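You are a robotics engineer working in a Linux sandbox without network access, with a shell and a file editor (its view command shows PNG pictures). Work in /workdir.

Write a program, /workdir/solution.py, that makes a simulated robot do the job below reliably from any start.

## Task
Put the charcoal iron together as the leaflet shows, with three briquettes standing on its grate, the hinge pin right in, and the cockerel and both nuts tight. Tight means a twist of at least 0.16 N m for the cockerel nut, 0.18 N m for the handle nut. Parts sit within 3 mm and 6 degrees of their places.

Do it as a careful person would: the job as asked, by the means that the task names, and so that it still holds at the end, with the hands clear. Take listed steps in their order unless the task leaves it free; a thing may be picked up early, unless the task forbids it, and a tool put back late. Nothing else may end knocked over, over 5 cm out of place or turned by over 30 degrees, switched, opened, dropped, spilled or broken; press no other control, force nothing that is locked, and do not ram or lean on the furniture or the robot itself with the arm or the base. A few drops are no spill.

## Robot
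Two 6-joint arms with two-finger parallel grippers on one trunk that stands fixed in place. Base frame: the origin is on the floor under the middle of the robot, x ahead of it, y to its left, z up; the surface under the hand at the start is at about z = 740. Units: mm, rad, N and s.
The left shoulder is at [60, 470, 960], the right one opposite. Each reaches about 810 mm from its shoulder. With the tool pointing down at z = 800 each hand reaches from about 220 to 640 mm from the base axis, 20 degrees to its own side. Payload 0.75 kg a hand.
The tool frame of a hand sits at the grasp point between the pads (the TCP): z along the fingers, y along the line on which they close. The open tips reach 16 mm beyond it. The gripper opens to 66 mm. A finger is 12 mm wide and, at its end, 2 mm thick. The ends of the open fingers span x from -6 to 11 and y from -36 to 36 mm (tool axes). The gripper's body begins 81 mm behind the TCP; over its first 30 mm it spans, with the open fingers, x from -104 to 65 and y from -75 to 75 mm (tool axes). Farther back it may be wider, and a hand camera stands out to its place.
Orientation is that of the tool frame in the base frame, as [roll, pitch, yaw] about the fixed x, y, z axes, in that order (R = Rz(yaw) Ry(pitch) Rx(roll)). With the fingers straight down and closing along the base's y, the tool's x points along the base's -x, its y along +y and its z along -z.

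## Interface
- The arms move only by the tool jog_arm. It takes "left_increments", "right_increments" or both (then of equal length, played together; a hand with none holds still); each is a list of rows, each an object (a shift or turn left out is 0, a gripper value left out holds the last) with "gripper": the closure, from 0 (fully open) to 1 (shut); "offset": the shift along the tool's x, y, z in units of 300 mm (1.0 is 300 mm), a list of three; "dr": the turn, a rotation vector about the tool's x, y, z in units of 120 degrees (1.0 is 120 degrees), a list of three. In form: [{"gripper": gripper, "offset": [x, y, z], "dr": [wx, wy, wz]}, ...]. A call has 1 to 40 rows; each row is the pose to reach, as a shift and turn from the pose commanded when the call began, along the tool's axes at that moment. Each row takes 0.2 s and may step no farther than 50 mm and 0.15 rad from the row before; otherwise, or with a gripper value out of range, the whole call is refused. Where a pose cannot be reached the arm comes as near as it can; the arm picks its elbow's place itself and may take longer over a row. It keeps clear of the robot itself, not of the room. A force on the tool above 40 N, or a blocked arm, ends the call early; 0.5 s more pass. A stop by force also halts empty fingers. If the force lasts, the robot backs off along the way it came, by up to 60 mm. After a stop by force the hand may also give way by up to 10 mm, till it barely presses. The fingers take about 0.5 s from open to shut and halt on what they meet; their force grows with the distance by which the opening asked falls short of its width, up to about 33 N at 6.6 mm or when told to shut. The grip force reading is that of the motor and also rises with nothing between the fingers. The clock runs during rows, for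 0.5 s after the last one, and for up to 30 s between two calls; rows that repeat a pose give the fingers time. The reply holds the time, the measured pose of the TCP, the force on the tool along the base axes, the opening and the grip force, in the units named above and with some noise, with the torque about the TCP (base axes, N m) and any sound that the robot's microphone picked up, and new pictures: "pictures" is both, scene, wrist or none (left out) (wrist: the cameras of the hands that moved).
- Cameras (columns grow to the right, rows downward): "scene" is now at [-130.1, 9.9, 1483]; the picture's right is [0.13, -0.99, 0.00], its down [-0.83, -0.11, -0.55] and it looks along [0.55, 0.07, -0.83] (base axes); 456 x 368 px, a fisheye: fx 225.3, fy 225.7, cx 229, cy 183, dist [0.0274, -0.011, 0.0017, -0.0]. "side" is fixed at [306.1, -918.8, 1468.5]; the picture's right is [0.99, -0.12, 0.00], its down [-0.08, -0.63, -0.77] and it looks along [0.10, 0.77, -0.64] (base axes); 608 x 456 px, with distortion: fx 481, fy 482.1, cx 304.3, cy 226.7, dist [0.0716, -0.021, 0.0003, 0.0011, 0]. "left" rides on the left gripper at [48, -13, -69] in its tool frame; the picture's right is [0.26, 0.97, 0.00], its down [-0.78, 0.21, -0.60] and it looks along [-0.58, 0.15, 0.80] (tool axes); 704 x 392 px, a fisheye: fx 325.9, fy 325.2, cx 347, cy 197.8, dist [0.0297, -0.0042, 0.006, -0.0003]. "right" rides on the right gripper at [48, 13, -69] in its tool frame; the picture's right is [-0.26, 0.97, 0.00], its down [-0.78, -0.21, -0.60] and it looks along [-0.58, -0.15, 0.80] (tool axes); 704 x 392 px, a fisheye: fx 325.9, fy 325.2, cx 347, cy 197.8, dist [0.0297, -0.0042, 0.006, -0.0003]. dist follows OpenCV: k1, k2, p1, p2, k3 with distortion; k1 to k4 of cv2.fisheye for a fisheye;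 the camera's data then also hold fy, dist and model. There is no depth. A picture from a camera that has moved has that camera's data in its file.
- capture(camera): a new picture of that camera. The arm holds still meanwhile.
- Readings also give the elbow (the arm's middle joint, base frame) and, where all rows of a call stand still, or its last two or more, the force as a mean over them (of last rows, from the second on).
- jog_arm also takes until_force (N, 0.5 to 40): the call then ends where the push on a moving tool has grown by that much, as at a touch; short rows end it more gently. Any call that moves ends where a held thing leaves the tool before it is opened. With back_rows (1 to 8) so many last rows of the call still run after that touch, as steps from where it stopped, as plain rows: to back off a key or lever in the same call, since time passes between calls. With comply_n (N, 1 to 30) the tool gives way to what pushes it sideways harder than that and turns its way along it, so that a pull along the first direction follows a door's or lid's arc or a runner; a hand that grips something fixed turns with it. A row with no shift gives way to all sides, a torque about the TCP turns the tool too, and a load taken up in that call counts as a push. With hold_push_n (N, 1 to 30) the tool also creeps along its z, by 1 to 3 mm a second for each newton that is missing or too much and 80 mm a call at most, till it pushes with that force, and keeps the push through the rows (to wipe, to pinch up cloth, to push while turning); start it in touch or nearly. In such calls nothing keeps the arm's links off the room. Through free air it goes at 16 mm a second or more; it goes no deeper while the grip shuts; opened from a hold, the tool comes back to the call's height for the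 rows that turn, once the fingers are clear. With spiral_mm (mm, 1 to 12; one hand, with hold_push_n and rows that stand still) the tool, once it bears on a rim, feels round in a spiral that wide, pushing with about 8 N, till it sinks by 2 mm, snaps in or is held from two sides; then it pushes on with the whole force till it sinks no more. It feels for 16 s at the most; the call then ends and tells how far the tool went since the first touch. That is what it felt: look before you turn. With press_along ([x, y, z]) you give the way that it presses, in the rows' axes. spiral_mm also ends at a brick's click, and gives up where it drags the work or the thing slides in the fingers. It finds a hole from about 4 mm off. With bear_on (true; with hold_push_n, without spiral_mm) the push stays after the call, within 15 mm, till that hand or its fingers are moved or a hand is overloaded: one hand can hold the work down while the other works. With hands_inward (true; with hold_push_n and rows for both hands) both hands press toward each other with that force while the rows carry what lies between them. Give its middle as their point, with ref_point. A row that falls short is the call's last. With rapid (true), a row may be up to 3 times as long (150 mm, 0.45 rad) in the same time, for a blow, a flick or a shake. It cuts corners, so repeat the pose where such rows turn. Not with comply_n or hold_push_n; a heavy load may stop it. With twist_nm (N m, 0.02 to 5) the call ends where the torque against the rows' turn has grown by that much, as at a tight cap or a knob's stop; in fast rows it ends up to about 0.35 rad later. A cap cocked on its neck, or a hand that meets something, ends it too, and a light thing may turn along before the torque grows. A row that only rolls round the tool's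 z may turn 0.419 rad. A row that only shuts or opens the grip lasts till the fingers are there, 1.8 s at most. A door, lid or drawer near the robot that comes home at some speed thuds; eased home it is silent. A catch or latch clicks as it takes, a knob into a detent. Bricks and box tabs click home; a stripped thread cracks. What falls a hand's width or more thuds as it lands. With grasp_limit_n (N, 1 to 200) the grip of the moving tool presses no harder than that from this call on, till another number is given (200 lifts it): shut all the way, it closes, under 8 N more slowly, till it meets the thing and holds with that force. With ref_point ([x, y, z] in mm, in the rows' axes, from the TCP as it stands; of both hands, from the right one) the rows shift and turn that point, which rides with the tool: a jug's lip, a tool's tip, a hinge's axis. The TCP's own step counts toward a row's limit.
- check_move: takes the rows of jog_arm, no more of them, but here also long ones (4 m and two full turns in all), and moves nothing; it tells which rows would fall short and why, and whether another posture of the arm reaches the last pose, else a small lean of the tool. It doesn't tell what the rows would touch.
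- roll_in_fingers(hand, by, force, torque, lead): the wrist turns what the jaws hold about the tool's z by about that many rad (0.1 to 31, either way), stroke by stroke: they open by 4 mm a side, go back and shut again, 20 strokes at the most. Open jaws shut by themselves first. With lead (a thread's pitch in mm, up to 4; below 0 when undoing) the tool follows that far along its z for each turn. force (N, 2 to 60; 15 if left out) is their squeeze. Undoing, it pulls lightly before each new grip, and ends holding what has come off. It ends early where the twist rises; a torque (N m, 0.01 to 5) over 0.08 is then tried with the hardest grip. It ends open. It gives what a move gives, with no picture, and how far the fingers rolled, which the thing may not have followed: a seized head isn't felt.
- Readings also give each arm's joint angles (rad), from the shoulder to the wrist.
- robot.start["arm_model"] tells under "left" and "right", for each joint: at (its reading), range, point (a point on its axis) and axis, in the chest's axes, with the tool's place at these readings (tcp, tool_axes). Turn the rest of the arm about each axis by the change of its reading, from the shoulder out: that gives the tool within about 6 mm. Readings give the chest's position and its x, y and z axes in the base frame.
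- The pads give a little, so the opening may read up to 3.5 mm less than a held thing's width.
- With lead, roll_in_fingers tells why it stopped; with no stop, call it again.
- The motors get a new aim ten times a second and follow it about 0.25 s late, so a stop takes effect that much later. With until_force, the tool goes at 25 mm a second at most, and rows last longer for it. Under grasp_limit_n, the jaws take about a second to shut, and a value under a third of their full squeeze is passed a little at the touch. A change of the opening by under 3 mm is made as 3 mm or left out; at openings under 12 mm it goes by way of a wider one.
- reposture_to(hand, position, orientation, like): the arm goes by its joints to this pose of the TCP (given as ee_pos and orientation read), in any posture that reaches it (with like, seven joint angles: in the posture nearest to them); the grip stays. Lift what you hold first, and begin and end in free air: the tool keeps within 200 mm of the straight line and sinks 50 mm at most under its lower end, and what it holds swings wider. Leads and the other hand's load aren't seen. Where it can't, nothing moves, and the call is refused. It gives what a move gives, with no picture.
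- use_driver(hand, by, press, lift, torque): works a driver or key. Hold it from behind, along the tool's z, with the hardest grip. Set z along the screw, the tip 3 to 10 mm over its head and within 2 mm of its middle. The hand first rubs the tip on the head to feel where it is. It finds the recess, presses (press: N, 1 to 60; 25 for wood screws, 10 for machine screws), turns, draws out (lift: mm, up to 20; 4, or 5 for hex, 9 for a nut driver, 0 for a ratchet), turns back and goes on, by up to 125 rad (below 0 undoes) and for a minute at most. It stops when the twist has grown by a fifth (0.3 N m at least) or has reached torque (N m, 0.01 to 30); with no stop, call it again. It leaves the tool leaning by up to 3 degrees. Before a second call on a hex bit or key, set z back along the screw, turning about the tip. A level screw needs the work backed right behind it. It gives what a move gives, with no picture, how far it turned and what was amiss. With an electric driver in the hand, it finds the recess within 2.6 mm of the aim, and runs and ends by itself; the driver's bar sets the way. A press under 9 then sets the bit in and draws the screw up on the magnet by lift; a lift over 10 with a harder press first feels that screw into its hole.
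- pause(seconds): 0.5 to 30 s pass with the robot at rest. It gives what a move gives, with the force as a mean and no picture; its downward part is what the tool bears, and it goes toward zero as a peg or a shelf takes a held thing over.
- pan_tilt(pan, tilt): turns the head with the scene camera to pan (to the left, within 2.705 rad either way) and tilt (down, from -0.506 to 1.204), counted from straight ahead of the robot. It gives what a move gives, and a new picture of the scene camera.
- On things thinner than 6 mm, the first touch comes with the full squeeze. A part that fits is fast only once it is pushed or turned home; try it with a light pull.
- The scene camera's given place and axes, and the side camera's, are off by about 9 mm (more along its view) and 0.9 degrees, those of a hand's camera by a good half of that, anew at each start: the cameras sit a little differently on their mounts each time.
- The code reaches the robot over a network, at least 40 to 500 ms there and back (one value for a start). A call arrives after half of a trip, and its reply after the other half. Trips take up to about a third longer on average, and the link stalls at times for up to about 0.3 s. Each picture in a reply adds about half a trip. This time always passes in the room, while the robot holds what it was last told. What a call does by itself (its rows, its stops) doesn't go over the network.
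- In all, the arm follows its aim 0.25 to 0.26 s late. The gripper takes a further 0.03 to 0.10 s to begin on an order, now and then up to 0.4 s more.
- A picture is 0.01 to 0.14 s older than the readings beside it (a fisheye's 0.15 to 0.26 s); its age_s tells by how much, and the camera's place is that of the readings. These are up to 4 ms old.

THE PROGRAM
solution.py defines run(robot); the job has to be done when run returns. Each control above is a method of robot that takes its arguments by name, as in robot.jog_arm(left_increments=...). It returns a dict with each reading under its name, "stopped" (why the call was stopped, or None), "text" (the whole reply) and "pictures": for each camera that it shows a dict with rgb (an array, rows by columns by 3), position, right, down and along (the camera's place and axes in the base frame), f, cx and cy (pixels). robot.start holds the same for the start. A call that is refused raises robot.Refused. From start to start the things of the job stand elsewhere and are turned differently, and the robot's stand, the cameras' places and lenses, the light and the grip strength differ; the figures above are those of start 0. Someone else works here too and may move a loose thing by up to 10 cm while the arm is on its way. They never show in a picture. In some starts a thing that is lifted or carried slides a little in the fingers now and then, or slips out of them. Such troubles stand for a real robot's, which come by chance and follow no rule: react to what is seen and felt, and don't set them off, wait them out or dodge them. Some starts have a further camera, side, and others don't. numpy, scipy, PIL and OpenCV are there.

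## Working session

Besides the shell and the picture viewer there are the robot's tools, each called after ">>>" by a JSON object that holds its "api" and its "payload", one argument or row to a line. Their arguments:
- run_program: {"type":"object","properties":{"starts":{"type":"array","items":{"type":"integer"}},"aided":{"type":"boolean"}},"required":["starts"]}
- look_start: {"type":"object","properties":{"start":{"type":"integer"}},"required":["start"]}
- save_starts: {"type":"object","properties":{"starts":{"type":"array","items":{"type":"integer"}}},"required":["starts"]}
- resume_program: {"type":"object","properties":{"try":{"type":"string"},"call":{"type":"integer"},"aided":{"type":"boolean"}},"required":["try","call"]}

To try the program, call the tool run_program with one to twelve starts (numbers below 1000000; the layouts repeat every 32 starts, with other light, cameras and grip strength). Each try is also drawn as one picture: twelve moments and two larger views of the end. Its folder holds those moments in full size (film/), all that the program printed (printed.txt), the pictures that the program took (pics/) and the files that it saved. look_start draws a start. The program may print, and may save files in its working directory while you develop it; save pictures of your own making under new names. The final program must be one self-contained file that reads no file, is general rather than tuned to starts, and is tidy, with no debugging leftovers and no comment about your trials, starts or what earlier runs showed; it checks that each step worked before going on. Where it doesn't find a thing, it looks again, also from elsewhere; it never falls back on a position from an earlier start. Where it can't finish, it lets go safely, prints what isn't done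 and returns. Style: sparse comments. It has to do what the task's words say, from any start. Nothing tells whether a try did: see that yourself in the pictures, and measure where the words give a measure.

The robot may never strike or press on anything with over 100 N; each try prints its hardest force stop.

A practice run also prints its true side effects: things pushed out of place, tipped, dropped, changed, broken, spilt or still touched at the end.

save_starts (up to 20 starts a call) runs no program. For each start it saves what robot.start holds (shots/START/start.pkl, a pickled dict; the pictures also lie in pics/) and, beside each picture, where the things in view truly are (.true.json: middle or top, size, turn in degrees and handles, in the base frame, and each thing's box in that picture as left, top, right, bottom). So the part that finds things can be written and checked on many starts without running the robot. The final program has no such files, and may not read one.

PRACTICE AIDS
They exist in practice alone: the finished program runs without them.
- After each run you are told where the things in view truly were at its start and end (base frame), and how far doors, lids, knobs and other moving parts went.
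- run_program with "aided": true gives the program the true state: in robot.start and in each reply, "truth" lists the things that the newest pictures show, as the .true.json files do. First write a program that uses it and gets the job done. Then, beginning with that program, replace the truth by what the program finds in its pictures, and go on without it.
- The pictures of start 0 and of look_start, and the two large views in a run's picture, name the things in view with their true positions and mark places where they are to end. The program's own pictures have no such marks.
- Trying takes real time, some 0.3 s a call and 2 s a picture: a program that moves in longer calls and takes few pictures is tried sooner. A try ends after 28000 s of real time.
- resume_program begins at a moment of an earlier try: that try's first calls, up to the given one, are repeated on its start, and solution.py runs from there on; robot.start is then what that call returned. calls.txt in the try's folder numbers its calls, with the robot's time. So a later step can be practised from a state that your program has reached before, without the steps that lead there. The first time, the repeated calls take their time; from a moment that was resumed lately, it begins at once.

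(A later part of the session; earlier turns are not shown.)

```bash
cd /workdir; cat src/g_kinds.py src/j_hands.py src/k_job.py
```

```text
# How the parts lie and how they are held

class Grip:
    """The tool's pose T in a part's frame. Only a final grip suits the assembly; the others serve to move the part."""

    def __init__(self, T, width, final=True, cost=0.0, pads=PAD):
        self.T, self.width, self.final, self.cost, self.pads = T, width, final, cost, pads
        self.opening, self.release = min(round(width) + 10, OPEN), round(width) + 5


def pinch(point, width, pitches, depths=(10,), across=0, final=None, flips=(0, 180), axial=False, cost=0.0):
    """Grips that close along a part's y axis, turned by across, and are pitched about that line.

    The point lies so deep in the fingers, whose tips are at 16. The pitches in final suit the assembly.
    """
    pads = [shift(0 if axial else 3.4, 0, depth) for depth in depths]
    return [Grip(frame(point) @ turn(Z, across) @ turn(Y, pitch) @ DOWN @ turn(Z, flip) @ inv(P), width,
                 final is None or pitch in final, cost + 0.15 * (P[2, 3] - depths[0]), P)
            for pitch in pitches for flip in flips for P in pads]


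def spins(step, over=False):
    return [turn(X, flip) @ turn(Z, yaw) for flip in (0, 180)[:1 + over] for yaw in range(0, 360, step)]


def wall_grips():
    leans = range(-45, 46, 15)
    grips = [pinch((WALL / 2, 0, RIM - 9), WALL, leans, (7,), 90)]
    for s in BOTH:
        grips.append(pinch((-12, s * 38, 87), 7.5, leans, (7,), cost=0.2))
        for x in (31.5, 73.5, 115.5, 149):
            slope = heading(np.array([2, half_width(x + 1) - half_width(x - 1)]))
            grips.append(pinch((x, s * (half_width(x) - WALL / 2), RIM - 9), WALL, leans, (7,), s * slope))
    return grips


def sleeve_kind(name, length):
    return Kind(name, sleeve_shape(length), STEEL, [(UPRIGHT, 1), (turn(X, 90), 180)], 2, spins(15, True),
                [pinch((0, 0, length - 9), 16.2, (0, 15, 30, 45), final=(0, 15)),
                 pinch((0, 0, length - 9), 16.2, (45, 60, 90), (13,), final=())])


UPRIGHT = np.eye(4)
LEANS = (0, -15, 15, -30, 30, -42, 42)
BODY = Kind("body", body_shape(), IRON, [(UPRIGHT, 360)], grips=wall_grips())
COVER = Kind("lid", lid_shape(), IRON, [(UPRIGHT, 360)], grips=[pinch((72.5, 0, 12), 17.8, [0], [12], flips=[180])], weight=0.6)
LUMP = Grip(shift(z=RIM) @ COVER.grips[0].T, COVER.grips[0].width, pads=COVER.grips[0].pads)
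GRATE = Kind("grate", grate_shape(), IRON, [(UPRIGHT, 360)], grips=[
    pinch((77.5, 0, 46), 51.9, LEANS, (6,), 90), pinch((101.7, 0, 46), 25.2, LEANS, (6,), final=(), cost=1.5)], weight=0.35)
BRIQUETTE = Kind("briquette", briquette_shape(), IRON, [(UPRIGHT, 60), (turn(X, 90), 180)], 3, spins(60, True), [
    pinch((0, 0, 36), 32.9, (0, 15, 30, 45), (8,)), pinch((0, 0, 30), 38, (45, 90), (7,), 90, final=(), cost=1)], 15)
SHUTTER = Kind("shutter", shutter_shape(), BRASS, [(UPRIGHT, 360)], grips=[
    pinch((40, 0, 8.7), 17.6, (25, 35, 45), (12.8,)), pinch((40, 0, 8.7), 17.6, (0, -20, -40), (12.8,), final=()),
    pinch((23, 0, 1.3), 41.6, (0,), (15.2,), final=(), cost=2)])
PIN = Kind("hinge pin", pin_shape(), BRASS, [(turn(Y, 90), 360)], 1, spins(15), [
    pinch((0, 0, 4.5), 16, [90], (10.5, 12), flips=[180]), pinch((0, 0, 7), 16, (105, 120), (10.5, 12), flips=[180]),
    pinch((0, 0, 7.5), 16, (60, 90, 120), (10.5, 12), final=())])
COCKEREL = Kind("cockerel", cockerel_shape(), BRASS, [(UPRIGHT, 360), (turn(X, 100), 360), (turn(X, -100), 360)], grips=[
    pinch((0, 0, 33), 7, (0,), axial=True), pinch((0, 0, 30), 7, (-25, 25), final=()),
    pinch((0, 0, 33), 32, (-130, -100, -75, -60, -52, 52, 60, 75, 100, 130), (12, 14), 90, final=())])
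SHORT_SLEEVE, LONG_SLEEVE = sleeve_kind("short sleeve", SHORT), sleeve_kind("long sleeve", LONG)
SHIELD = Kind("shield", shield_shape(), BRASS, [(shift(z=18), 180), (UPRIGHT, 180)], 1, spins(180, True), [
    pinch((0, 0, 1), 54, (0, 15, 30, 42), (11, 15.3), final=(0, 15, 30))])
HANDLE = Kind("handle", handle_shape(), RED, [(UPRIGHT, 180)], 1, spins(180, True), [
    pinch((0, 0, 11.5), 23.2, (0, 15, 30, 42), (8, 10), final=(0, 15, 30))])
NUT = Kind("nut", nut_shape(), BRASS, [(UPRIGHT, 1)], 2, spins(15), [
    pinch((0, 0, 10), 25.4, (0,), (8.5,), flips=(0,), axial=True), pinch((0, 0, 10), 25.4, (15, 30, 42), final=())])
BOARD = Kind("board", board_shape(), WOOD, [(UPRIGHT, 360)])
STAND = Kind("stand", stand_shape(), WOOD, [(UPRIGHT, 180)])
LEAFLET = Kind("leaflet", leaflet_shape(), BARE, [])
FAMILIES = [[BODY, COVER, GRATE], [BOARD], [SHIELD], [BRIQUETTE], [HANDLE], [PIN, COCKEREL, SHUTTER, NUT],
            [SHORT_SLEEVE, LONG_SLEEVE]]
FIXED = (BOARD, STAND, LEAFLET)
DEBUG = False


class Step:
    """A step of the leaflet.

    The part begins to mate at entry mm from its seat along way_out, with its point tip, and is let go at drop mm.
    Each row of swerve is such a distance, a shift along the iron and a tilt across it.
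    """

    def __init__(self, kind, seat, entry, way_out=Z, drop=0.0, tip=(0, 0, 0), swerve=((0, 0, 0),)):
        self.kind, self.seat, self.entry, self.way_out, self.drop, self.tip = kind, seat, entry, way_out, drop, frame(tip)
        self.swerve = np.transpose(swerve)
        self.way = np.array([self.pose(out) for out in np.linspace(drop, entry + 25, int(entry / 20) + 3)])

    @property
    def number(self):
        return STEPS.index(self)

    def pose(self, out):
        ahead, tilt = (np.interp(out, self.swerve[0], row) for row in self.swerve[1:])
        return frame(out * self.way_out + ahead * X) @ self.seat @ turn(Y, tilt)


def on_studs(kind, height, xs=STUDS, drop=0.0):
    return [Step(kind, shift(x, 0, RIM + height), STUD_TOP - height, drop=drop) for x in xs]


STEPS = [Step(SHUTTER, shift(-0.4, 0, 16.5) @ turn(Y, -90), 30,
              swerve=[(5, 0, 0), (15, 1, 0), (25, 2.2, -3), (33, 2.2, -3), (42, -3, -3), (55, -9, -3)]),
         Step(GRATE, shift(5, 0, FLOOR), RIM - FLOOR - 5.9, tip=(80, 0, 6)),
         *(Step(BRIQUETTE, shift(5 + x, 0, FLOOR + 9.5) @ turn(Z, 30), 48) for x in BAYS[::-1]),
         Step(COVER, shift(z=RIM), 17, tip=(85, 0, 0)),
         Step(PIN, shift(HINGE_X, -LUG - 16, HINGE_Z) @ turn(X, -90), 88, -Y, tip=(0, 0, 100)),
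         Step(COCKEREL, shift(FRONT_STUD, 0, RIM + LID), FRONT_TOP - RIM - LID),
         *on_studs(SHORT_SLEEVE, LID, drop=6), *on_studs(SHIELD, LID + SHORT, [np.mean(STUDS)], 10),
         *on_studs(LONG_SLEEVE, LID + SHORT + 2), *on_studs(HANDLE, LID + SHORT + 2 + LONG, [np.mean(STUDS)]),
         *on_studs(NUT, LID + SHORT + 2 + LONG + 23)]
COVER_STEP = [step.kind for step in STEPS].index(COVER)


# Taking parts and putting them down

class Hands(Planner):
    def glide(self, arm, T, step=12, **options):
        arm.regain_step()
        arm.glide(T, step, **options)
        self.require_free(arm)

    def rise(self, arm, height):
        arm.regain_step()
        self.glide(arm, shift(z=height) @ forward(arm.side, arm.goal), 11, rest=3, pictures="wrist")

    def reach(self, thing, arm, grip, same):
        """Brings the open fingers round a thing."""
        def aim(height=0):
            return shift(z=height) @ thing.pose @ same @ grip.T

        first = FIRST_LOOK[0] @ aim() @ FIRST_LOOK[1]
        self.failures[arm, grip] += 0.7
        self.travel(arm, first, OPEN if self.room(arm, first[None], OPEN)[0] > 5 else grip.opening)
        if not self.look(arm, thing):
            self.lose(thing.root)
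            raise Trouble(f"the {thing.kind.name} is not where it was")
        for height in (28, 12):
            if arm.solve(LIFTS @ aim())[1].min() < 0 or self.room(arm, LIFTS @ aim(), grip.opening, skip=[thing]).min() < -0.3:
                raise Trouble(f"there is no room to grip the {thing.kind.name}")
            arm.tune()
            self.glide(arm, aim(height), 20, opening=grip.opening, rest=3, pictures="wrist")
            self.look(arm, thing, only=True)
        for height in (4, 0):
            arm.tune()
            self.glide(arm, aim(height), 5)
        TRACE(self, 'reached', arm, arm.miss(grip.pads))
        if norm(arm.miss(grip.pads)) > 3.5:
            self.rise(arm, 30)
            raise Trouble(f"the fingers did not get round the {thing.kind.name}")

    def close(self, arm, kind, grip):
        arm.grip(0, grasp_limit_n=kind.squeeze)
        TRACE(self, 'close', arm, grip)
        if not -4.5 < arm.gap - grip.width < 3:
            arm.grip(max(grip.opening, min(arm.gap + 6, OPEN)))
            self.rise(arm, 30)
            raise Trouble(f"the {kind.name} was not gripped well")

    def grasp(self, thing, arm, grip, same):
        self.reach(thing, arm, grip, same)
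        self.close(arm, thing.kind, grip)
        pads = same @ grip.T @ grip.pads
        off = untwist(inv(arm.pose @ grip.pads) @ thing.pose @ pads) * [1, 0, 1, 0, 1, 0]
        self.put(thing, arm, grip.pads @ twist(off) @ inv(pads), (0.7, 0.3, 0.7), (1, 2, 1))
        arm.held, thing.grip, arm.width = thing, grip, arm.gap

    def take(self, thing, link):
        self.grasp(thing, link.arm, link.grip, link.same)
        self.rise(link.arm, 55)
        self.inspect(link.arm)
        self.failures[link.arm, link.grip] -= 0.7

    def inspect(self, arm, *wanted, only=False):
        """Looks at what the hand holds, and at other things."""
        if arm.gap < min(arm.width - 3, 3):
            raise Trouble(f"the {arm.held.kind.name} slipped out")
        return self.look(arm, *wanted, only=only)

    def bear(self, arm, aim, point, way_out):
        """Moves on in small steps till the load bears on something, and tells how far short of the aim that is."""
        short = np.inf
        for depth in (1, 3.5, 6, 8.5, 11):
            self.glide(arm, frame(-depth * way_out) @ aim, 4)
            before, short = short, (arm.pose @ point - aim @ point)[:3, 3] @ way_out
            if before - short < 1 and short + depth > 1.8:
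                break
        TRACE(self, 'bear', arm, short, arm.miss(point))
        return short

    def let_go(self, arm, opening, way_out):
        """Takes the push off what the hand holds and opens the fingers."""
        push = min(arm.miss() @ way_out + 1, 0)
        self.glide(arm, frame(-push * way_out) @ forward(arm.side, arm.goal), 4, rest=1)
        arm.grip(opening)
        arm.held = None

    def set_down(self, thing, link):
        arm = thing.parent

        def aim(height=0):
            return shift(z=height) @ link.pose @ inv(thing.local)

        self.travel(arm, aim(40))
        self.inspect(arm)
        if min(gap[0] for key, gap in self.gaps(arm, aim()[None], thing.grip.opening, thing).items() if key) < 0:
            raise Trouble(f"the place for the {thing.kind.name} is taken")
        for height in (14, 5):
            arm.tune()
            self.glide(arm, aim(height))
        if abs(self.bear(arm, aim(), PAD, Z)) > 7:
            self.shunned.append(carry(link.pose, thing.shape.corners))
            self.rise(arm, 50)
            raise Trouble(f"the {thing.kind.name} did not come down on the table")
        rest = frame((arm.pose @ thing.local - link.pose)[:3, 3] * [1, 1, 0]) @ link.pose
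        self.let_go(arm, thing.grip.opening, Z)
        self.put(thing, None, rest, (2, 2, 0.4), (0.3, 0.3, 3))
        self.rise(arm, 50)
        if not self.look(arm, thing):
            self.lose(thing)

    def drag(self, body, move):
        arm, grip = move.arm, move.grip
        path = inv(body.pose) @ move.path
        top = self.lidded() or body
        self.reach(top, arm, grip, inv(top.pose) @ body.pose)
        self.close(arm, BODY, grip)
        hold = inv(body.pose) @ forward(arm.side, arm.goal)
        tools = np.concatenate([[body.pose], body.pose @ path]) @ hold
        tools = np.concatenate([blend(a, b, [0.5, 1]) for a, b in zip(tools, tools[1:])])
        arm.play(arm.solve(tools)[0], rest=2)
        for _ in range(2):
            TRACE(self, 'drag', arm)
            lag = (tools[-1] - arm.pose)[:3, 3] * [1, 1, 0]
            if not arm.halted and 5 < norm(lag) and norm(arm.miss() + lag) < 75:
                arm.glide(frame(lag) @ forward(arm.side, arm.goal), 7)
        T = arm.pose @ inv(hold)
        point = carry(hold, grip.pads[:3, 3]) * [1, 1, 0]
        T = shift(*carry(T, point)[:2], TABLE) @ turn(Z, heading(T[:, 0])) @ frame(-point)
        self.put(body, None, T, (3, 3, 0.4), (0.2, 0.2, 0.5))
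        A = adjoint(frame(point))
        self.P[body.slot, body.slot] += A @ spread(0, (0, 0, 7)) @ A.T
        arm.glide(T @ hold, 7)
        arm.grip(grip.opening + 6)
        self.rise(arm, 60)
        seen = self.look(arm, top)
        self.travel(arm, next(self.outlooks(arm, top.pose[:3] @ np.r_[FOOTING, 1], 240), arm.pose), OPEN)
        if not self.look(arm, top) and not seen:
            self.lose(body)
        TRACE(self, 'dragged', body, move, T)
        self.failures[arm, grip] -= 0.7


# The assembly

class Fitting:
    """A part on its way to its seat on a base, turned by one of the turns that leave it the same."""

    def __init__(self, step, thing, same, base, origin):
        self.step, self.thing, self.same, self.base, self.origin = step, thing, same, base, origin
        self.arm = thing.parent

    def aim(self, out):
        return self.base.pose @ self.origin @ self.step.pose(out) @ self.same @ inv(self.thing.local)

    @property
    def tip(self):
        return self.thing.local @ inv(self.same) @ self.step.tip

    @property
    def way_out(self):
        return self.base.pose[:3, :3] @ self.step.way_out

    @property
    def out(self):
        """How far the part is from its seat."""
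        seat = self.base.pose @ self.origin @ self.step.seat
        return (self.thing.pose @ inv(self.same) @ self.step.tip - seat @ self.step.tip)[:3, 3] @ self.way_out


class Job(Hands):
    def __init__(self, robot):
        super().__init__(robot)
        self.surveyed, self.bench, self.fitted = False, None, []

    def body(self):
        body = self.need(BODY)
        for thing in self.fitted:
            if thing.parent not in self.things:
                thing.parent = body
        return body

    def base(self, step):
        """The part on which a step builds, and the iron's frame as seen from it."""
        if step.seat[2, 3] > RIM + 1 and step.kind not in (PIN, COCKEREL):
            return self.all(COVER)[0], shift(z=-RIM)
        return self.body(), np.eye(4)

    def peek(self, fit, view):
        """Looks at the base from two sides, past the fingers and what they hold."""
        arm, seen = fit.arm, False
        moves = np.transpose(mesh(np.arange(-140, 141, 70), np.arange(-140, 141, 70), [25, 70]))
        posts = frame(moves) @ fit.aim(fit.step.entry + 25)
        free = (arm.solve(posts, arm.weight)[1] > 0.05) & (self.room(arm, posts, arm.gap, arm.held) > 15)
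        worth = np.array([self.visible(view, T, fit.base) if ok else 0 for T, ok in zip(posts, free)]) / (1 + norm(moves, axis=1) / 300)
        for _ in range(2):
            best = worth.argmax()
            if worth[best] > 60:
                self.travel(arm, posts[best])
                seen |= self.inspect(arm, fit.base)
            worth *= norm((moves - moves[best])[:, :2], axis=1) > 130
        return seen

    def approach(self, fit):
        """Brings a held part to where it is about to mate."""
        arm, entry = fit.arm, fit.step.entry
        self.travel(arm, fit.aim(entry + 25))
        seen = self.inspect(arm, fit.base)
        if not seen or self.last_view.seen[fit.base].share < 0.25:
            if not self.peek(fit, self.last_view) and not seen:
                self.lose(fit.base.root)
                raise Trouble("the iron is not where it was")
            self.go(arm, fit.aim(entry + 25), rest=3)
        for out in (13, 6.5):
            arm.tune()
            self.glide(arm, fit.aim(entry + out), 8, rest=3, pictures="wrist")
            self.inspect(arm, fit.base, only=True)
        arm.tune()
        self.glide(arm, fit.aim(entry + 2), 4)
        TRACE(self, 'approach', arm, arm.miss(fit.tip))

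    def feel(self, fit, out, radius):
        """Circles under a light push, so that the part finds its way in."""
        a = np.linspace(0, 6 * np.pi, 22)[1:]
        r = radius * np.interp(a, np.pi * np.array([0, 4, 5.4, 6]), [0.25, 1, 1, 0])
        u = unit(np.cross(fit.way_out, fit.base.pose[:3, 0]))
        circles = np.outer(r * np.cos(a), u) + np.outer(r * np.sin(a), np.cross(u, fit.way_out))
        fit.arm.play(fit.arm.solve(frame(circles) @ fit.aim(out))[0], rest=2)
        self.require_free(fit.arm)

    def slide(self, fit, start, end):
        """Pushes a held part along its way, and tells how far from its seat it has got."""
        for out in np.linspace(start, end, int((start - end) / 10) + 2):
            self.glide(fit.arm, fit.aim(out), 4)
            TRACE(self, 'slide', fit.arm, out, fit.arm.miss(fit.tip), fit.out - out)
            for radius in (2, 3.5):
                if fit.out > out + 3:
                    self.feel(fit, max(out, fit.out - 5), radius)
                    TRACE(self, 'felt', fit.arm, out, fit.arm.miss(fit.tip), fit.out - out)
            if fit.out > out + 6 or (fit.out > out + 3 and out == start):
                break
        return fit.out

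    def insert(self, fit):
        arm, step = fit.arm, fit.step
        self.approach(fit)
        out = self.slide(fit, step.entry - 5, step.drop or 4)
        if out < 8 and not step.drop:
            out = self.bear(arm, fit.aim(0), fit.tip, fit.way_out)
        if out > step.drop + 3.5:
            self.glide(arm, fit.aim(step.entry + 15), 8)
            raise Trouble(f"the {step.kind.name} stuck {out:.0f} mm from its seat")
        self.let_go(arm, fit.thing.grip.release, fit.way_out)
        self.leave(fit)

    def leave(self, fit):
        """Draws the open hand back and looks how far from its seat the part is."""
        arm, step, thing = fit.arm, fit.step, fit.thing

        def suppose(out):
            self.put(thing, fit.base, frame(out * step.way_out) @ fit.origin @ step.seat @ fit.same, 1 + 2 * abs(fit.way_out), 1.5)
            seen = self.match(view, thing, use=False)
            return seen.good * seen.score * seen.count / (seen.count + 30) - 0.04 * (out > 0)

        self.put(thing, fit.base, fit.origin @ step.seat @ fit.same, 1, 1)
        self.rise(arm, 22 + step.entry * step.way_out[2])
        view = self.snap(arm)
        self.spot(view, fit.base)
        suppose(max(np.arange(0, step.entry + 5, 6), key=suppose))
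        seen = self.match(view, thing)
        TRACE(self, 'look', view, [thing], seen)
        TRACE(self, 'seated', thing, np.r_[(thing.local @ inv(fit.same) - fit.origin @ step.seat)[:3, 3], untwist(inv(fit.origin @ step.seat @ fit.same) @ thing.local)[3:]], seen)

    def goal(self, kind, body_pose):
        return body_pose @ next(step for step in STEPS[len(self.fitted):] if step.kind is kind).seat

    def clear_away(self, thing, body_pose):
        """Sets a thing down where it is out of the way."""
        for _ in range(6):
            chain = self.plan(thing, self.goal(thing.kind, body_pose))
            TRACE(self, 'plan', thing, chain)
            if chain is None:
                raise Trouble(f"the {thing.kind.name} cannot be moved aside")
            if thing.parent is None:
                self.take(thing, chain[0])
            else:
                self.set_down(thing, chain[1])
                if len(chain) == 2:
                    return

    def place_body(self):
        """Takes one step toward having the body where both arms can work on it; true once it is there."""
        for arm in self.arms:
            if arm.held:
                self.clear_away(arm.held, self.body().pose)
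        body = self.body()
        if self.bench is None:
            self.bench = self.bench_costs(STEPS[max(len(self.fitted), COVER_STEP + 1):])
            if not self.lidded():
                later = np.minimum(self.bench, 2 + minimum_filter(self.bench, (7, 19, 1), mode="nearest"))
                self.bench = later + self.bench_costs(STEPS[len(self.fitted):COVER_STEP + 1])
        moves = self.plan_drags(body.pose, self.bench, {key for key, n in self.failures.items() if n > 1.2})
        TRACE(self, 'drags', body, moves)
        end = moves[-1].path[-1] if moves else body.pose
        self.reserved = [carry(T, BODY.shape.corners * [1.1, 1.3, 1]) for move in moves for T in move.path]
        self.reserved.append(carry(end, ELBOW_ROOM))
        if not moves:
            return True
        crowd = [t for i, t in enumerate(self.loose_things()) if moves[0].crowd >> i & 1]
        if crowd:
            self.clear_away(crowd[0], end)
        else:
            self.drag(body, moves[0])
        return False

    def advance(self, step):
        """Takes one step toward having a part in its seat."""
        thing, body = self.need(step.kind), self.body()
        goal = body.pose @ step.seat
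        way = body.pose @ step.way @ inv(goal)
        chain = self.plan(thing, goal, way)
        TRACE(self, 'plan', thing, chain)
        if chain is None and thing.parent:
            self.clear_away(thing, body.pose)
        elif chain is None:
            others = [t for t in self.loose_things() if t is not thing]
            chain = self.plan(thing, goal, way, others)
            for link in chain or ():
                for other in others:
                    if link.gaps[other] < 1.5:
                        self.reserved.append(carry(other.pose, other.shape.corners) + 0)
                        return self.clear_away(other, body.pose)
            if not any(thing.kind is SHIELD for thing in self.fitted):
                self.placed, self.bench = False, None
            raise Trouble(f"no way was found to bring the {step.kind.name} to its seat")
        elif thing.parent is None:
            self.take(thing, chain[0])
        elif len(chain) > 2:
            self.set_down(thing, chain[1])
        else:
            self.insert(Fitting(step, thing, chain[1].same, *self.base(step)))
            self.fitted.append(thing)
            if step.kind is COVER:
                self.placed, self.bench = False, None

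    def recover(self):
        for arm in self.arms:
            if arm.held and arm.gap < min(arm.width - 3, 3):
                self.lose(arm.held)
                arm.grip(20)

    def work(self):
        troubles = 0
        while len(self.fitted) < len(STEPS):
            TRACE(self, 'step')
            try:
                if not self.surveyed:
                    self.first_survey()
                    self.surveyed, self.placed = True, False
                elif not self.placed:
                    self.placed = self.place_body()
                else:
                    self.advance(STEPS[len(self.fitted)])
            except (Trouble, self.arms[0].robot.Refused) as trouble:
                print("Trouble:", trouble)
                troubles += 1
                if troubles > 5:
                    raise
                self.recover()


ELBOW_ROOM = np.array([(-50, -170, 0), (30, -170, 0), (240, -50, 0), (240, 50, 0), (120, 80, 0), (-50, 70, 0)])
```

```bash
cd /workdir; cat src/h_shop.py src/i_plan.py
```

```text
# Moving the hands among the things, and looking at them

def separation(a, A, pitch, b, B):
    """The gap between shape a at each of the poses A and shape b at B."""
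    T = inv(B) @ A
    gap = b.distance(carry(T, a.centre[None])) - a.radius
    near = gap < 25
    if near.any():
        gap[near] = np.minimum(b.distance(carry(T[near], a.skin(pitch))), a.distance(carry(inv(T[near]), b.corners)))
    return gap


class Shop(World):
    def __init__(self, robot):
        super().__init__(robot)
        self.parked, self.last_view, self.lost = set(), None, []

    def gaps(self, arm, tools, opening, load=None, skip=()):
        """The room that a hand and its load have at each pose, by obstacle; None is the table and the walls."""
        parts = [(finger_shape(round(opening)), tools, 5, 0), (palm_shape(arm.side), tools, 14, 3)]
        if load:
            parts.append((load.shape, tools @ load.local, 7, 0))
        obstacles = {t: (t.shape, t.pose) for t in self.things if t is not load and t not in skip}
        obstacles[PLATFORM] = PLATFORM, np.eye(4)
        gaps = {key: np.min([separation(a, A, pitch, *obstacle) - margin for a, A, pitch, margin in parts], 0)
                for key, obstacle in obstacles.items()}
        corners = np.concatenate([carry(A, a.corners) for a, A, *_ in parts], 1)
        gaps[None] = np.minimum(corners - self.bounds[0], self.bounds[1] - corners).min((1, 2))
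        return gaps

    def room(self, arm, tools, opening, load=None, skip=()):
        return np.min(list(self.gaps(arm, tools, opening, load, skip).values()), 0)

    def route(self, arm, end, opening):
        """The joints along a free way up, across and down."""
        def room(path):
            return self.room(arm, forward(arm.side, path), opening, arm.held).min()

        start, step = arm.goal, 32 if arm.held else 42
        ends = forward(arm.side, [start, end])
        first, last = np.minimum([room([start]), room([end])], 4) - 1
        best = -12, None
        for detour in ([], [PARKED]):
            for level in (0, 820, 860, 900, 950, 1000, 1060):
                lifts = np.maximum(level - ends[:, 2, 3], 0)
                raised = drawn_in(arm.side, shift(z=lifts) @ ends, arm.weight)
                raised = arm.solve(np.where(lifts[:, None, None] > 0, raised, ends))[0]
                a, b = (np.clip(q, arm.low + arm.offsets, HIGH + arm.offsets) if abs(q - p).max() < 1.5 else p
                        for q, p in zip(raised, (start, end)))
                corners = [a, *detour, b]
                up, down = arm.between(start, a, step, True), arm.between(b, end, step, True)
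                across = np.concatenate([[a], *(arm.between(*leg, step) for leg in zip(corners, corners[1:]))])
                spare = min(room(up) - first, room(down) - last, room(across) - 15)
                best = max(best, (spare, [*up, *across[1:], *down]), key=lambda option: option[0])
                if spare >= 0:
                    return best[1]
            if best[0] > -5:
                break
        if best[1] is None:
            raise Trouble("no free way for the hand")
        return best[1]

    def go(self, arm, T, opening=None, **options):
        arm.regain_step()
        arm.unlearn()
        arm.play(self.route(arm, arm.solve(T)[0], arm.gap if arm.held else max(arm.opening, opening or 0)), opening, **options)
        self.require_free(arm)

    def require_free(self, arm):
        if arm.halted:
            raise Trouble(f"the {arm.name} arm was halted: {arm.reply['stopped'] or 'out of reach'}")

    def park(self, arm):
        if arm not in self.parked:
            self.go(arm, forward(arm.side, PARKED))
            self.parked.add(arm)

    def stoop(self, arm):
        """An upper arm that leans back comes forward turned away from the wall and its shelf."""
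        if arm.read[1] < min(arm.low[1] - 0.1, 0):
            arm.regain_step()
            corners = [arm.goal, np.r_[1.05, arm.goal[1:]], np.r_[1.05, PARKED[1:]]]
            arm.play(np.concatenate([arm.between(*leg, 35) for leg in zip(corners, corners[1:])]))

    def travel(self, arm, T, opening=None):
        """Takes a hand to a pose for a look, with the other one out of the way."""
        self.park(self.arms[arm.side < 0])
        self.parked.discard(arm)
        self.go(arm, T, opening, rest=3, pictures="wrist")

    def snap(self, arm):
        if arm.name not in arm.reply["pictures"]:
            arm.play([arm.goal], rest=2, pictures="wrist")
        moved = abs(arm.read - arm.read_at_picture).sum()
        self.P[arm.slot, arm.slot] += np.eye(6) * (0.08 * DEG) ** 2 * (moved + 0.03)
        self.last_view = self.open_view(arm)
        arm.read_at_picture, arm.reply = arm.read, dict(arm.reply, pictures={})
        return self.last_view

    def look(self, arm, *wanted, only=False):
        """Updates all that shows in a new picture, and tells whether the wanted things are seen in it."""
        view = self.snap(arm)
        eye = self.camera(view)[:3, 3]
        for thing in sorted(self.things, key=lambda t: norm(t.centre - eye) / t.shape.radius):
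            if not only and thing.kind is not LEAFLET and thing not in wanted and thing is not arm.held:
                fit = self.match(view, thing)
                plain = fit.share > 0.7 and fit.count > 70 and thing.parent is None
                thing.misses = 0 if fit.good else thing.misses + plain
        seen = [self.spot(view, thing) for thing in wanted if thing is not arm.held]
        if arm.held:
            seen.append(self.spot(view, arm.held) or arm.held not in wanted)
        for thing in [t for t in self.things if t.misses > 1 and t.kind not in FIXED]:
            self.lose(thing)
        TRACE(self, 'look', view, wanted, seen)
        return all(seen)

    def spot(self, view, thing):
        """Fits a thing that matters now, also if it has shifted somewhat."""
        if thing.parent is view.arm:
            slight, wide = ((0.15, 0.05, 0.15), (0.1, 0.4, 0.1)), ((4, 0.5, 4), (2, 12, 2))
        else:
            slight, wide = ((0.2, 0.2, 0.05), (0.05, 0.05, 0.2)), ((7, 7, 0.3), (0.3, 0.3, 10))
        self.loosen(thing.root, *slight)
        before = self.remember()
        near = self.match(view, thing)
        if near.good and near.score > 0.6 and near.doubt < 8:
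            return True
        after = self.remember()
        self.restore(before)
        self.loosen(thing.root, *wide)
        far = self.match(view, thing)
        if far.good and far.score > max(0.42, near.good * near.score + 0.09):
            return True
        self.restore(after)
        return near.good and near.score > 0.38

    def lose(self, thing):
        TRACE(self, 'lost', thing)
        if isinstance(thing.parent, Arm):
            thing.parent.held = None
        self.lost.append(thing.centre)
        self.things.remove(thing)
        thing.parent, thing.local = None, shift(z=-1e4)

    def visible(self, view, T, thing):
        """How many pixels of a thing's outline a picture like this one would show from the tool pose T."""
        arm = view.arm
        back = inv(T @ arm.mount)
        others = [(t.shape, back @ (T @ t.local if t is arm.held else t.pose)) for t in self.things if t is not thing]
        others = [(s, U) for s, U in others if overlap(s, U, thing.shape, back @ thing.pose)]
        return 8 * view.edges_of(thing.shape, back @ thing.pose, others, 8).rim.sum()

    def outlooks(self, arm, point, distance, earlier=(), slant=0):
        """Free tool poses, best first, from which the camera sees a point at a slant, unlike the earlier pictures."""
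        yaw, lean, toward, farther = mesh(np.arange(-180, 180, 20), [10, 24, 38], np.arange(0, 360, 45), [1, 1.3, 1.7])
        R = attitude(yaw, lean, toward)
        camera = R @ arm.mount
        sight = camera[:, :3, :3] @ unit(np.array([0, -0.08, 1]))
        T = frame(point - (distance * farther)[:, None] * sight - camera[:, :3, 3], R[:, :3, :3])
        q, slack = arm.solve(T)
        cost = 4 * (1 - np.cos((angle(sight, -Z) - slant) * DEG)) + 1.5 * farther
        cost += 0.25 * norm(q - arm.joints, axis=1) + 0.01 / np.maximum(slack, 0.01)
        for view in earlier:
            cost += 0.6 * np.exp(-norm(q - view.read, axis=1) ** 2 / 0.5) * (view.arm is arm)
            cost += np.exp(-norm((T @ arm.mount - self.camera(view))[:, :3, 3], axis=1) / 60)
        order = [i for i in np.argsort(cost) if slack[i] > 0.1]
        for i in range(0, len(order), 40):
            batch = T[order[i:i + 40]]
            yield from batch[self.room(arm, batch, OPEN, arm.held) > 20]

    def glance(self, point, distance, views, arm=None):
        arm = arm or self.arms[int(point[1] < 0)]
        T = next(self.outlooks(arm, np.r_[point[:2], TABLE], distance, views), None)
        if T is not None:
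            self.travel(arm, T, None if arm.held else OPEN)
            views.append(self.snap(arm))

    def missing(self):
        return [kind for family in FAMILIES for kind in family if len(self.all(kind)) < kind.count]

    def survey(self, distance, aside=0):
        """Pictures of the whole table."""
        views = []
        for arm in self.arms:
            for x, y in ((340, 470), (600, 480), (620, 260), (360, 250), (340, 30), (540, -10), (470, 140)):
                self.glance(np.array([x + aside, -arm.side * (y + aside)]), distance, views, arm)
        return views

    def identify(self, views, patience=1):
        for family in FAMILIES:
            self.discover(family, views, patience)
        for shield in self.all(SHIELD):
            if shield.parent is None and shield.centre[2] > TABLE + 13 and not self.all(STAND):
                self.add(STAND, shift(*shield.centre[:2], TABLE) @ turn(Z, heading(shield.pose[:, 0])), (2, 2, 0.3), (0.2, 0.2, 2))
        TRACE(self, 'identify', views)

    def first_survey(self):
        self.park(self.arms[1])
        self.stoop(self.arms[0])
        views = self.survey(340)
        for family in FAMILIES[:2]:
            self.discover(family, views)
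        self.map_room(views)
        self.identify(views)
        self.identify(views, 2)
        if self.missing():
            self.identify(views + self.survey(250, 40), 2)

    def recover_lost(self):
        """Looks for the things that were not where they had been, first around there."""
        for point in self.lost:
            views = [self.last_view]
            for distance, dx, dy in ((280, 0, 0), (330, 0, 0), (250, 70, 70), (250, -70, -70), (250, 70, -70), (250, -70, 70)):
                if self.missing():
                    self.glance(point[:2] + [dx, dy], distance, views)
                    for thing in self.things:
                        if thing.kind is not LEAFLET:
                            self.match(views[-1], thing)
                    self.identify(views[-3:])
        self.lost = []

    def need(self, kind):
        """A loose thing of this kind."""
        for attempt in range(3):
            self.recover_lost()
            loose = [t for t in self.all(kind) if not isinstance(t.parent, Thing)]
            if loose:
                return min(loose, key=lambda t: (t.parent is None, norm(t.centre - [350, 0, TABLE])))
            if attempt < 2:
                self.identify(self.survey(300 - 70 * attempt, 60 * attempt - 30), 3)
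        raise Trouble(f"the {kind.name} was not found")


# Planning grips, and where the heavy body is dragged to

LIFTS = shift(z=np.array([0, 12, 30, 55]))
FIRST_LOOK = shift(z=40), shift(z=-65)
BENCH = np.arange(290, 460, 15), np.arange(-210, 151, 15), np.arange(-180, 180, 12)
UNCHECKED = 0.7
RELAY = {COVER: 16, SHIELD: 16, GRATE: 6}  # what it costs to set a part down and take it anew
FOOTING, GYRATION = np.array([95.0, 0, 0]), 65.0


def effort(arm, tools, opening, weight=0.0):
    """What tool poses cost by reach, lean and view, apart from the things around; infinite if impossible."""
    cost = np.full(tools.shape[:-2], np.inf)
    sane = (tools[..., 2, 2] < -0.3) & (abs(tools[..., 2, 1]) < 0.55)
    T = tools[sane]
    q, slack = arm.solve(T, weight)
    w = opening / 2 + 2
    P = carry(T, [(-1.5, w, 16), (-1.5, -w, 16), (8.4, w, 16), (8.4, -w, 16), (67, 13 * arm.side, -57), (-109, 0, -89),
                  (-109, 0, -150), (-29, 78, -78), (-29, -78, -78), (29, 78, -78), (29, -78, -78)])
    clear = np.minimum(P[..., 2] - TABLE, np.maximum(P[..., 0] - 185, P[..., 2] - 835)).min(-1)
    sight = T[:, 2, :3] @ [-0.45, 0, 0.89]
    cost[sane] = np.where((slack > 0.04) & (clear > 0.3), 0.1 / (abs(slack) + 0.05) + 2 * (1 + T[:, 2, 2])
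                          + 0.7 * (1 + sight) + 0.03 * abs(q[:, 5]), np.inf)
    return cost


def cheapest_chain(cost, grip_cost, fee, ending):
    """The cheapest places and grips, in turn, from place 0 to an ending, with up to two stops."""
    after, options, plans = ending, [], []
    for _ in range(3):
        put = (cost + after[:, None]).argmin(0)
        onward = cost + grip_cost + cost[put, np.arange(len(put))] + after[put]
        options.insert(0, (onward.argmin(1), put))
        chain, place = [], 0
        for grips, places in options:
            chain += [(place, grips[place]), (places[grips[place]], grips[place])]
            place = chain[-1][0]
        plans.append((onward[0].min(), chain))
        after = fee + onward.min(1)
    return min(plans, key=lambda plan: plan[0])


def footprint(P):
    """Roughly the distance of points, in the iron's frame, from the body as seen from above."""
    rear = np.where(P[..., 2] > 10, -22, 0)
    return np.maximum(abs(P[..., 1]) - half_width(P[..., 0]), np.maximum(rear - P[..., 0], P[..., 0] - 220))


@lru_cache(None)
def pulls(x, y):
    """How the body slides, step by step, when it is pulled in various directions at a point, and which of these push.

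    A grip near the middle can steer it.
    """
    arm = np.array([x, y, 0]) - FOOTING
    middle = norm(arm) < 30
    aside, steer = mesh(np.arange(-180, 180, 15), [-0.0015, 0, 0.0015]) if middle else (np.arange(-105, 106, 15), 0)
    v = turn(Z, heading(arm) + aside)[:, :3, 0]
    spin = np.outer(steer, Z) if middle else np.cross(arm, v) / GYRATION ** 2
    step = twist(15 * np.c_[v, spin] / norm(v + np.cross(spin, arm), axis=1)[:, None])
    paths = frame(FOOTING) @ np.stack([np.linalg.matrix_power(step, n) for n in range(1, 17)], 1) @ frame(-FOOTING)
    return paths, (steer != 0) if middle else abs(aside) > 90


class Planner(Shop):
    def __init__(self, robot):
        super().__init__(robot)
        self.reserved, self.shunned, self.failures = [], [], Counter()

    def loose_things(self):
        return [t for t in self.things if t.parent is None and t.kind not in (*FIXED, BODY, SHIELD)]

    def lidded(self):
        return next((lid for lid in self.all(COVER) if isinstance(lid.parent, Thing)), None)

    def spots(self, thing):
        """Free poses on the table where a thing could be set down, and what each costs."""
        free = np.uint8(self.inland > 16)
        for P in self.reserved + self.shunned + [carry(t.pose, t.shape.corners) for t in self.things if t is not thing]:
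            cv2.fillConvexPoly(free, cv2.convexHull(np.int32(cell_of(P).round())), 0)
        space = np.uint8(np.minimum(CELL * cv2.distanceTransform(free, cv2.DIST_L2, 3), 255))
        places = shift(*mesh(np.arange(280, 640, 30), np.arange(-540, 541, 30)), TABLE)
        places = places[pick(space, cell_of(places[:, :3, 3])) * 255 > 18]
        poses, fees = [], []
        for rank, (rest, period) in enumerate(r for r in thing.kind.rests if carry(r[0], thing.shape.corners)[:, 2].min() < 1):
            T = (places[:, None] @ turn(Z, np.arange(0, period, 30)) @ rest).reshape(-1, 4, 4)
            room = 255 * pick(space, cell_of(carry(T, thing.shape.skin(15)))).min(1)
            poses.append(T[room > 12])
            fees.append(1.5 + (rank > 0) + 8 / room[room > 12] + norm(carry(poses[-1], thing.shape.centre) - thing.centre, axis=1) / 500)
        return np.concatenate(poses), np.concatenate(fees)

    def hindrance(self, arm, thing, pose, grip, way, skip):
        """What the things around add to the cost of a grip at a pose, and the gaps to them."""
        tool = pose @ grip.T
        tools = way @ tool
        q, slack = arm.solve(tools, thing.kind.weight)
        if slack.min() < 0.01 or abs(np.diff(q, axis=0)).max() > 1.5:
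            return np.inf, {}
        if way is LIFTS:
            tools = np.concatenate([tools, [FIRST_LOOK[0] @ tool @ FIRST_LOOK[1]]])
        opening = grip.opening if way is LIFTS else grip.release
        gaps = {key: gap.min() for key, gap in self.gaps(arm, tools, opening, skip=[thing]).items()}
        least = min(gap + 1.5 * (key is None or key in self.all(BOARD)) + 6 * (key is None) for key, gap in gaps.items() if key not in skip)
        needed = 1.5 if grip in thing.kind.grips else -0.5
        return np.inf if least < needed or gaps[None] < needed - 1.3 else 2 * max(1 - least / 8, 0) ** 2 + 0.05 / (slack.min() + 0.05), gaps

    @lru_cache(None)
    def grips(self, kind, arm):
        """The grips in which the hand keeps off the part itself."""
        return [g for g in kind.grips if min(
            separation(shape, g.T[None], 4, kind.shape, np.eye(4))[0] - margin
            for shape, margin in ((finger_shape(g.opening), 0.2), (palm_shape(arm.side), 2))) > 0]

    def plan(self, thing, goal, way=None, skip=()):
        """The grips and puts that take a thing to its goal or, if no way in is given, aside to wait for that."""
        kind = thing.kind
        holds = [(arm, grip) for arm in self.arms for grip in self.grips(kind, arm)]
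        grip_cost = [grip.cost + self.failures[arm, grip] for arm, grip in holds]
        if thing.parent:
            holds.append((thing.parent, Grip(inv(thing.local), thing.grip.width, thing.grip.final)))
            grip_cost.append(0)
        for stops in (False, True)[way is None:]:
            spots, fees = self.spots(thing) if stops else (np.zeros((0, 4, 4)), np.zeros(0))
            poses = np.concatenate([[thing.pose, goal], spots])[:, None] @ kind.same
            cost = np.stack([effort(arm, poses @ grip.T, grip.opening, kind.weight) for arm, grip in holds], -1)
            cost[1, :, [not grip.final for _, grip in holds]] = np.inf
            cost, checked = cost + UNCHECKED, {}
            if thing.parent:
                cost[0], cost[0, 0, -1], checked[0, 0, len(holds) - 1] = np.inf, 0, {}
            least, fee = cost.min(1), np.r_[np.inf, np.inf, fees]
            ending = np.r_[np.inf, 0, fees + np.inf]
            if way is None:
                ending = fee + (least + np.minimum(least[1], 2 + RELAY.get(kind, 3)))[:, :len(holds) - bool(thing.parent)].min(1)
            for _ in range(500):
                total, chain = cheapest_chain(least, np.array(grip_cost), fee, ending)
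                chain = [(place, cost[place, :, hold].argmin(), hold) for place, hold in chain]
                fresh = [link for link in chain if link not in checked]
                if total > (40 if stops else 6.5):
                    break
                if not fresh:
                    return [SimpleNamespace(arm=holds[h][0], grip=holds[h][1], same=kind.same[s], pose=poses[p, s],
                                            gaps=checked[p, s, h]) for p, s, h in chain]
                p, s, h = fresh[0]
                extra, checked[p, s, h] = self.hindrance(holds[h][0], thing, poses[p, s], holds[h][1], way if p == 1 else LIFTS, skip)
                cost[p, s, h] += extra - UNCHECKED
                least[p, h] = cost[p, :, h].min()
        return None

    def bench_costs(self, steps):
        """What these steps of the assembly would cost with the body at each pose of a grid."""
        x, y, yaw = mesh(*BENCH)
        poses = shift(x, y, TABLE) @ turn(Z, yaw) @ frame(-FOOTING)
        room, crowd = self.obstruction(poses)
        total = np.where(room > 12, 0.0, np.inf)
        for step in sorted(steps, key=lambda s: s.kind not in (COVER, SHIELD, PIN)):
            kind, live = step.kind, np.isfinite(total)
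            built = [(BODY.shape, np.eye(4))] + [(s.kind.shape, s.seat) for s in STEPS[:step.number]]
            things = [t for t in self.all(kind) if t.parent is None]
            costs = []
            for arm in self.arms:
                grips = np.array([g.T for g in self.grips(kind, arm) if g.final])
                pick_up = np.mean([np.minimum(effort(arm, (t.pose @ kind.same)[:, None] @ grips, 30, kind.weight).min(0), 1 + RELAY.get(kind, 3))
                                   for t in things] or np.zeros((1, len(grips))), 0)
                holds = step.way[0] @ kind.same[::1 + len(kind.same) // 20, None] @ grips
                holds, pick_up = holds.reshape(-1, 4, 4), np.tile(pick_up, len(holds))
                hand = finger_shape(kind.grips[0].release), palm_shape(arm.side)
                use = np.flatnonzero((holds[:, 2, 2] < (-0.9 if kind in (SHORT_SLEEVE, LONG_SLEEVE) else -0.3))
                                     & (np.min([separation(part, holds, 8, *other) for part in hand for other in built], 0) > 1.5))
                use = use[::1 + len(use) // 14]
                tools = poses[live, None, None] @ np.stack([holds[use], step.way[-1] @ inv(step.way[0]) @ holds[use]])
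                costs.append((effort(arm, tools, 30, kind.weight).max(1) + pick_up[use]).min(1))
            total[live] += np.min(costs, 0)
        total = (total - min(total.min(), 999)).reshape([len(r) for r in BENCH])
        return total + 0.4 * uniform_filter(np.minimum(total, 20), 3, mode=("nearest", "nearest", "wrap"))

    def obstruction(self, poses):
        """For poses of the body: the room from the table's edge and what must stay, and the loose things too near."""
        loose, back = self.loose_things(), inv(poses)
        room = 255 * pick(self.inland, cell_of(carry(poses, np.c_[mirrored(STATIONS[::2], WIDTHS[::2]), np.zeros(8)]))).min(-1) + 2
        crowd = np.zeros(room.shape, int)
        for thing in self.things:
            if thing.root.kind is not BODY:
                P = carry(thing.pose, thing.shape.skin(14))
                P = P[P[:, 2] < TABLE + 110]
                P[:, 2] = TABLE + 30 * (thing.kind is not BOARD)
                near = norm((carry(poses, FOOTING) - thing.centre)[..., :2], axis=-1) < thing.shape.radius + 150
                gap = np.full(room.shape, 99.0)
                gap[near] = footprint(carry(back[near], np.unique((P / 8).round(), axis=0) * 8)).min(-1)
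                if thing in loose:
                    crowd |= (gap < 20) << loose.index(thing)
                else:
                    room = np.minimum(room, gap)
        return room, crowd

    def drags(self, pose, banned):
        """The single drags of the body from a pose, with their costs and the loose things in their way."""
        found, least = [], min(self.obstruction(pose[None])[0][0] - 1, 12)
        for arm in self.arms:
            best = {}
            for grip in [LUMP] if self.lidded() else self.grips(BODY, arm):
                if (arm, grip) not in banned and np.isfinite(effort(arm, pose @ grip.T, grip.opening)):
                    best.setdefault(tuple(carry(grip.T, [3.4, 0, 7])[:2].round()), []).append(grip)
            for point, grips in best.items():
                paths, awkward = pose @ pulls(*point)[0], pulls(*point)[1]
                tools = paths @ np.array([g.T for g in grips])[:, None, None]
                jumps = abs(np.diff(arm.solve(tools)[0], axis=2, prepend=arm.solve(tools[:, :, :1])[0])).max(-1) > 1
                cost = np.maximum.accumulate(np.where(jumps, np.inf, effort(arm, tools, 15)), 2)
                room, crowd = self.obstruction(paths)
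                crowd, which = np.bitwise_or.accumulate(crowd, 1), cost.argmin(0)
                cost = cost.min(0) + 1 + 0.03 * np.arange(16) + 0.6 * awkward[:, None]
                found += [SimpleNamespace(arm=arm, grip=grips[which[i, n]], path=paths[i, :n + 1], cost=cost[i, n], crowd=crowd[i, n])
                          for i, n in np.argwhere(np.isfinite(cost) & (np.minimum.accumulate(room, 1) > least))]
        return found

    def plan_drags(self, pose, bench, banned):
        """The drags, if any, that are worth their cost."""
        x, y, yaw = mesh(*BENCH)
        good = np.argsort(bench.ravel())[:400:2]

        def worth(poses):
            at = np.c_[carry(poses, FOOTING)[:, :2], heading(poses[..., 0])]
            cell = np.int32(((at - [r[0] for r in BENCH]) / [15, 15, 12]).round()) % [999, 999, 30]
            there = np.where((cell < bench.shape).all(1), bench[tuple(np.minimum(cell, np.array(bench.shape) - 1).T)], np.inf)
            way = np.hypot(at[:, :1] - x[good], at[:, 1:2] - y[good]) / 60 + abs(wrap(at[:, 2:] - yaw[good])) / 40
            return there, (bench.ravel()[good] + way).min(1)

        beam = [(0.0, 0, [], pose)]
        best = worth(pose[None])[0][0] - 0.8, []
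        for _ in range(4):
            reached = [(cost + d.cost + 1.5 * int(d.crowd & ~crowd).bit_count(), crowd | d.crowd, steps + [d], d.path[-1])
                       for cost, crowd, steps, start in beam if cost + 1.3 < best[0] for d in self.drags(start, banned)]
            if not reached:
                break
            costs, (there, hope) = np.array([r[0] for r in reached]), worth(np.array([r[3] for r in reached]))
            best = min(best, ((costs + there).min(), reached[(costs + there).argmin()][2]), key=lambda plan: plan[0])
            beam = []
            for i in np.argsort(costs + hope):
                if all(norm((reached[i][3] - other[3])[:2] @ [[0, 200], [0, 0], [0, 0], [1, 1]], axis=0).max() > 50 for other in beam):
                    beam.append(reached[i])
                if len(beam) == 6:
                    break
        if not np.isfinite(best[0]):
            raise Trouble("no way was found to bring the body within reach")
        return best[1]
```

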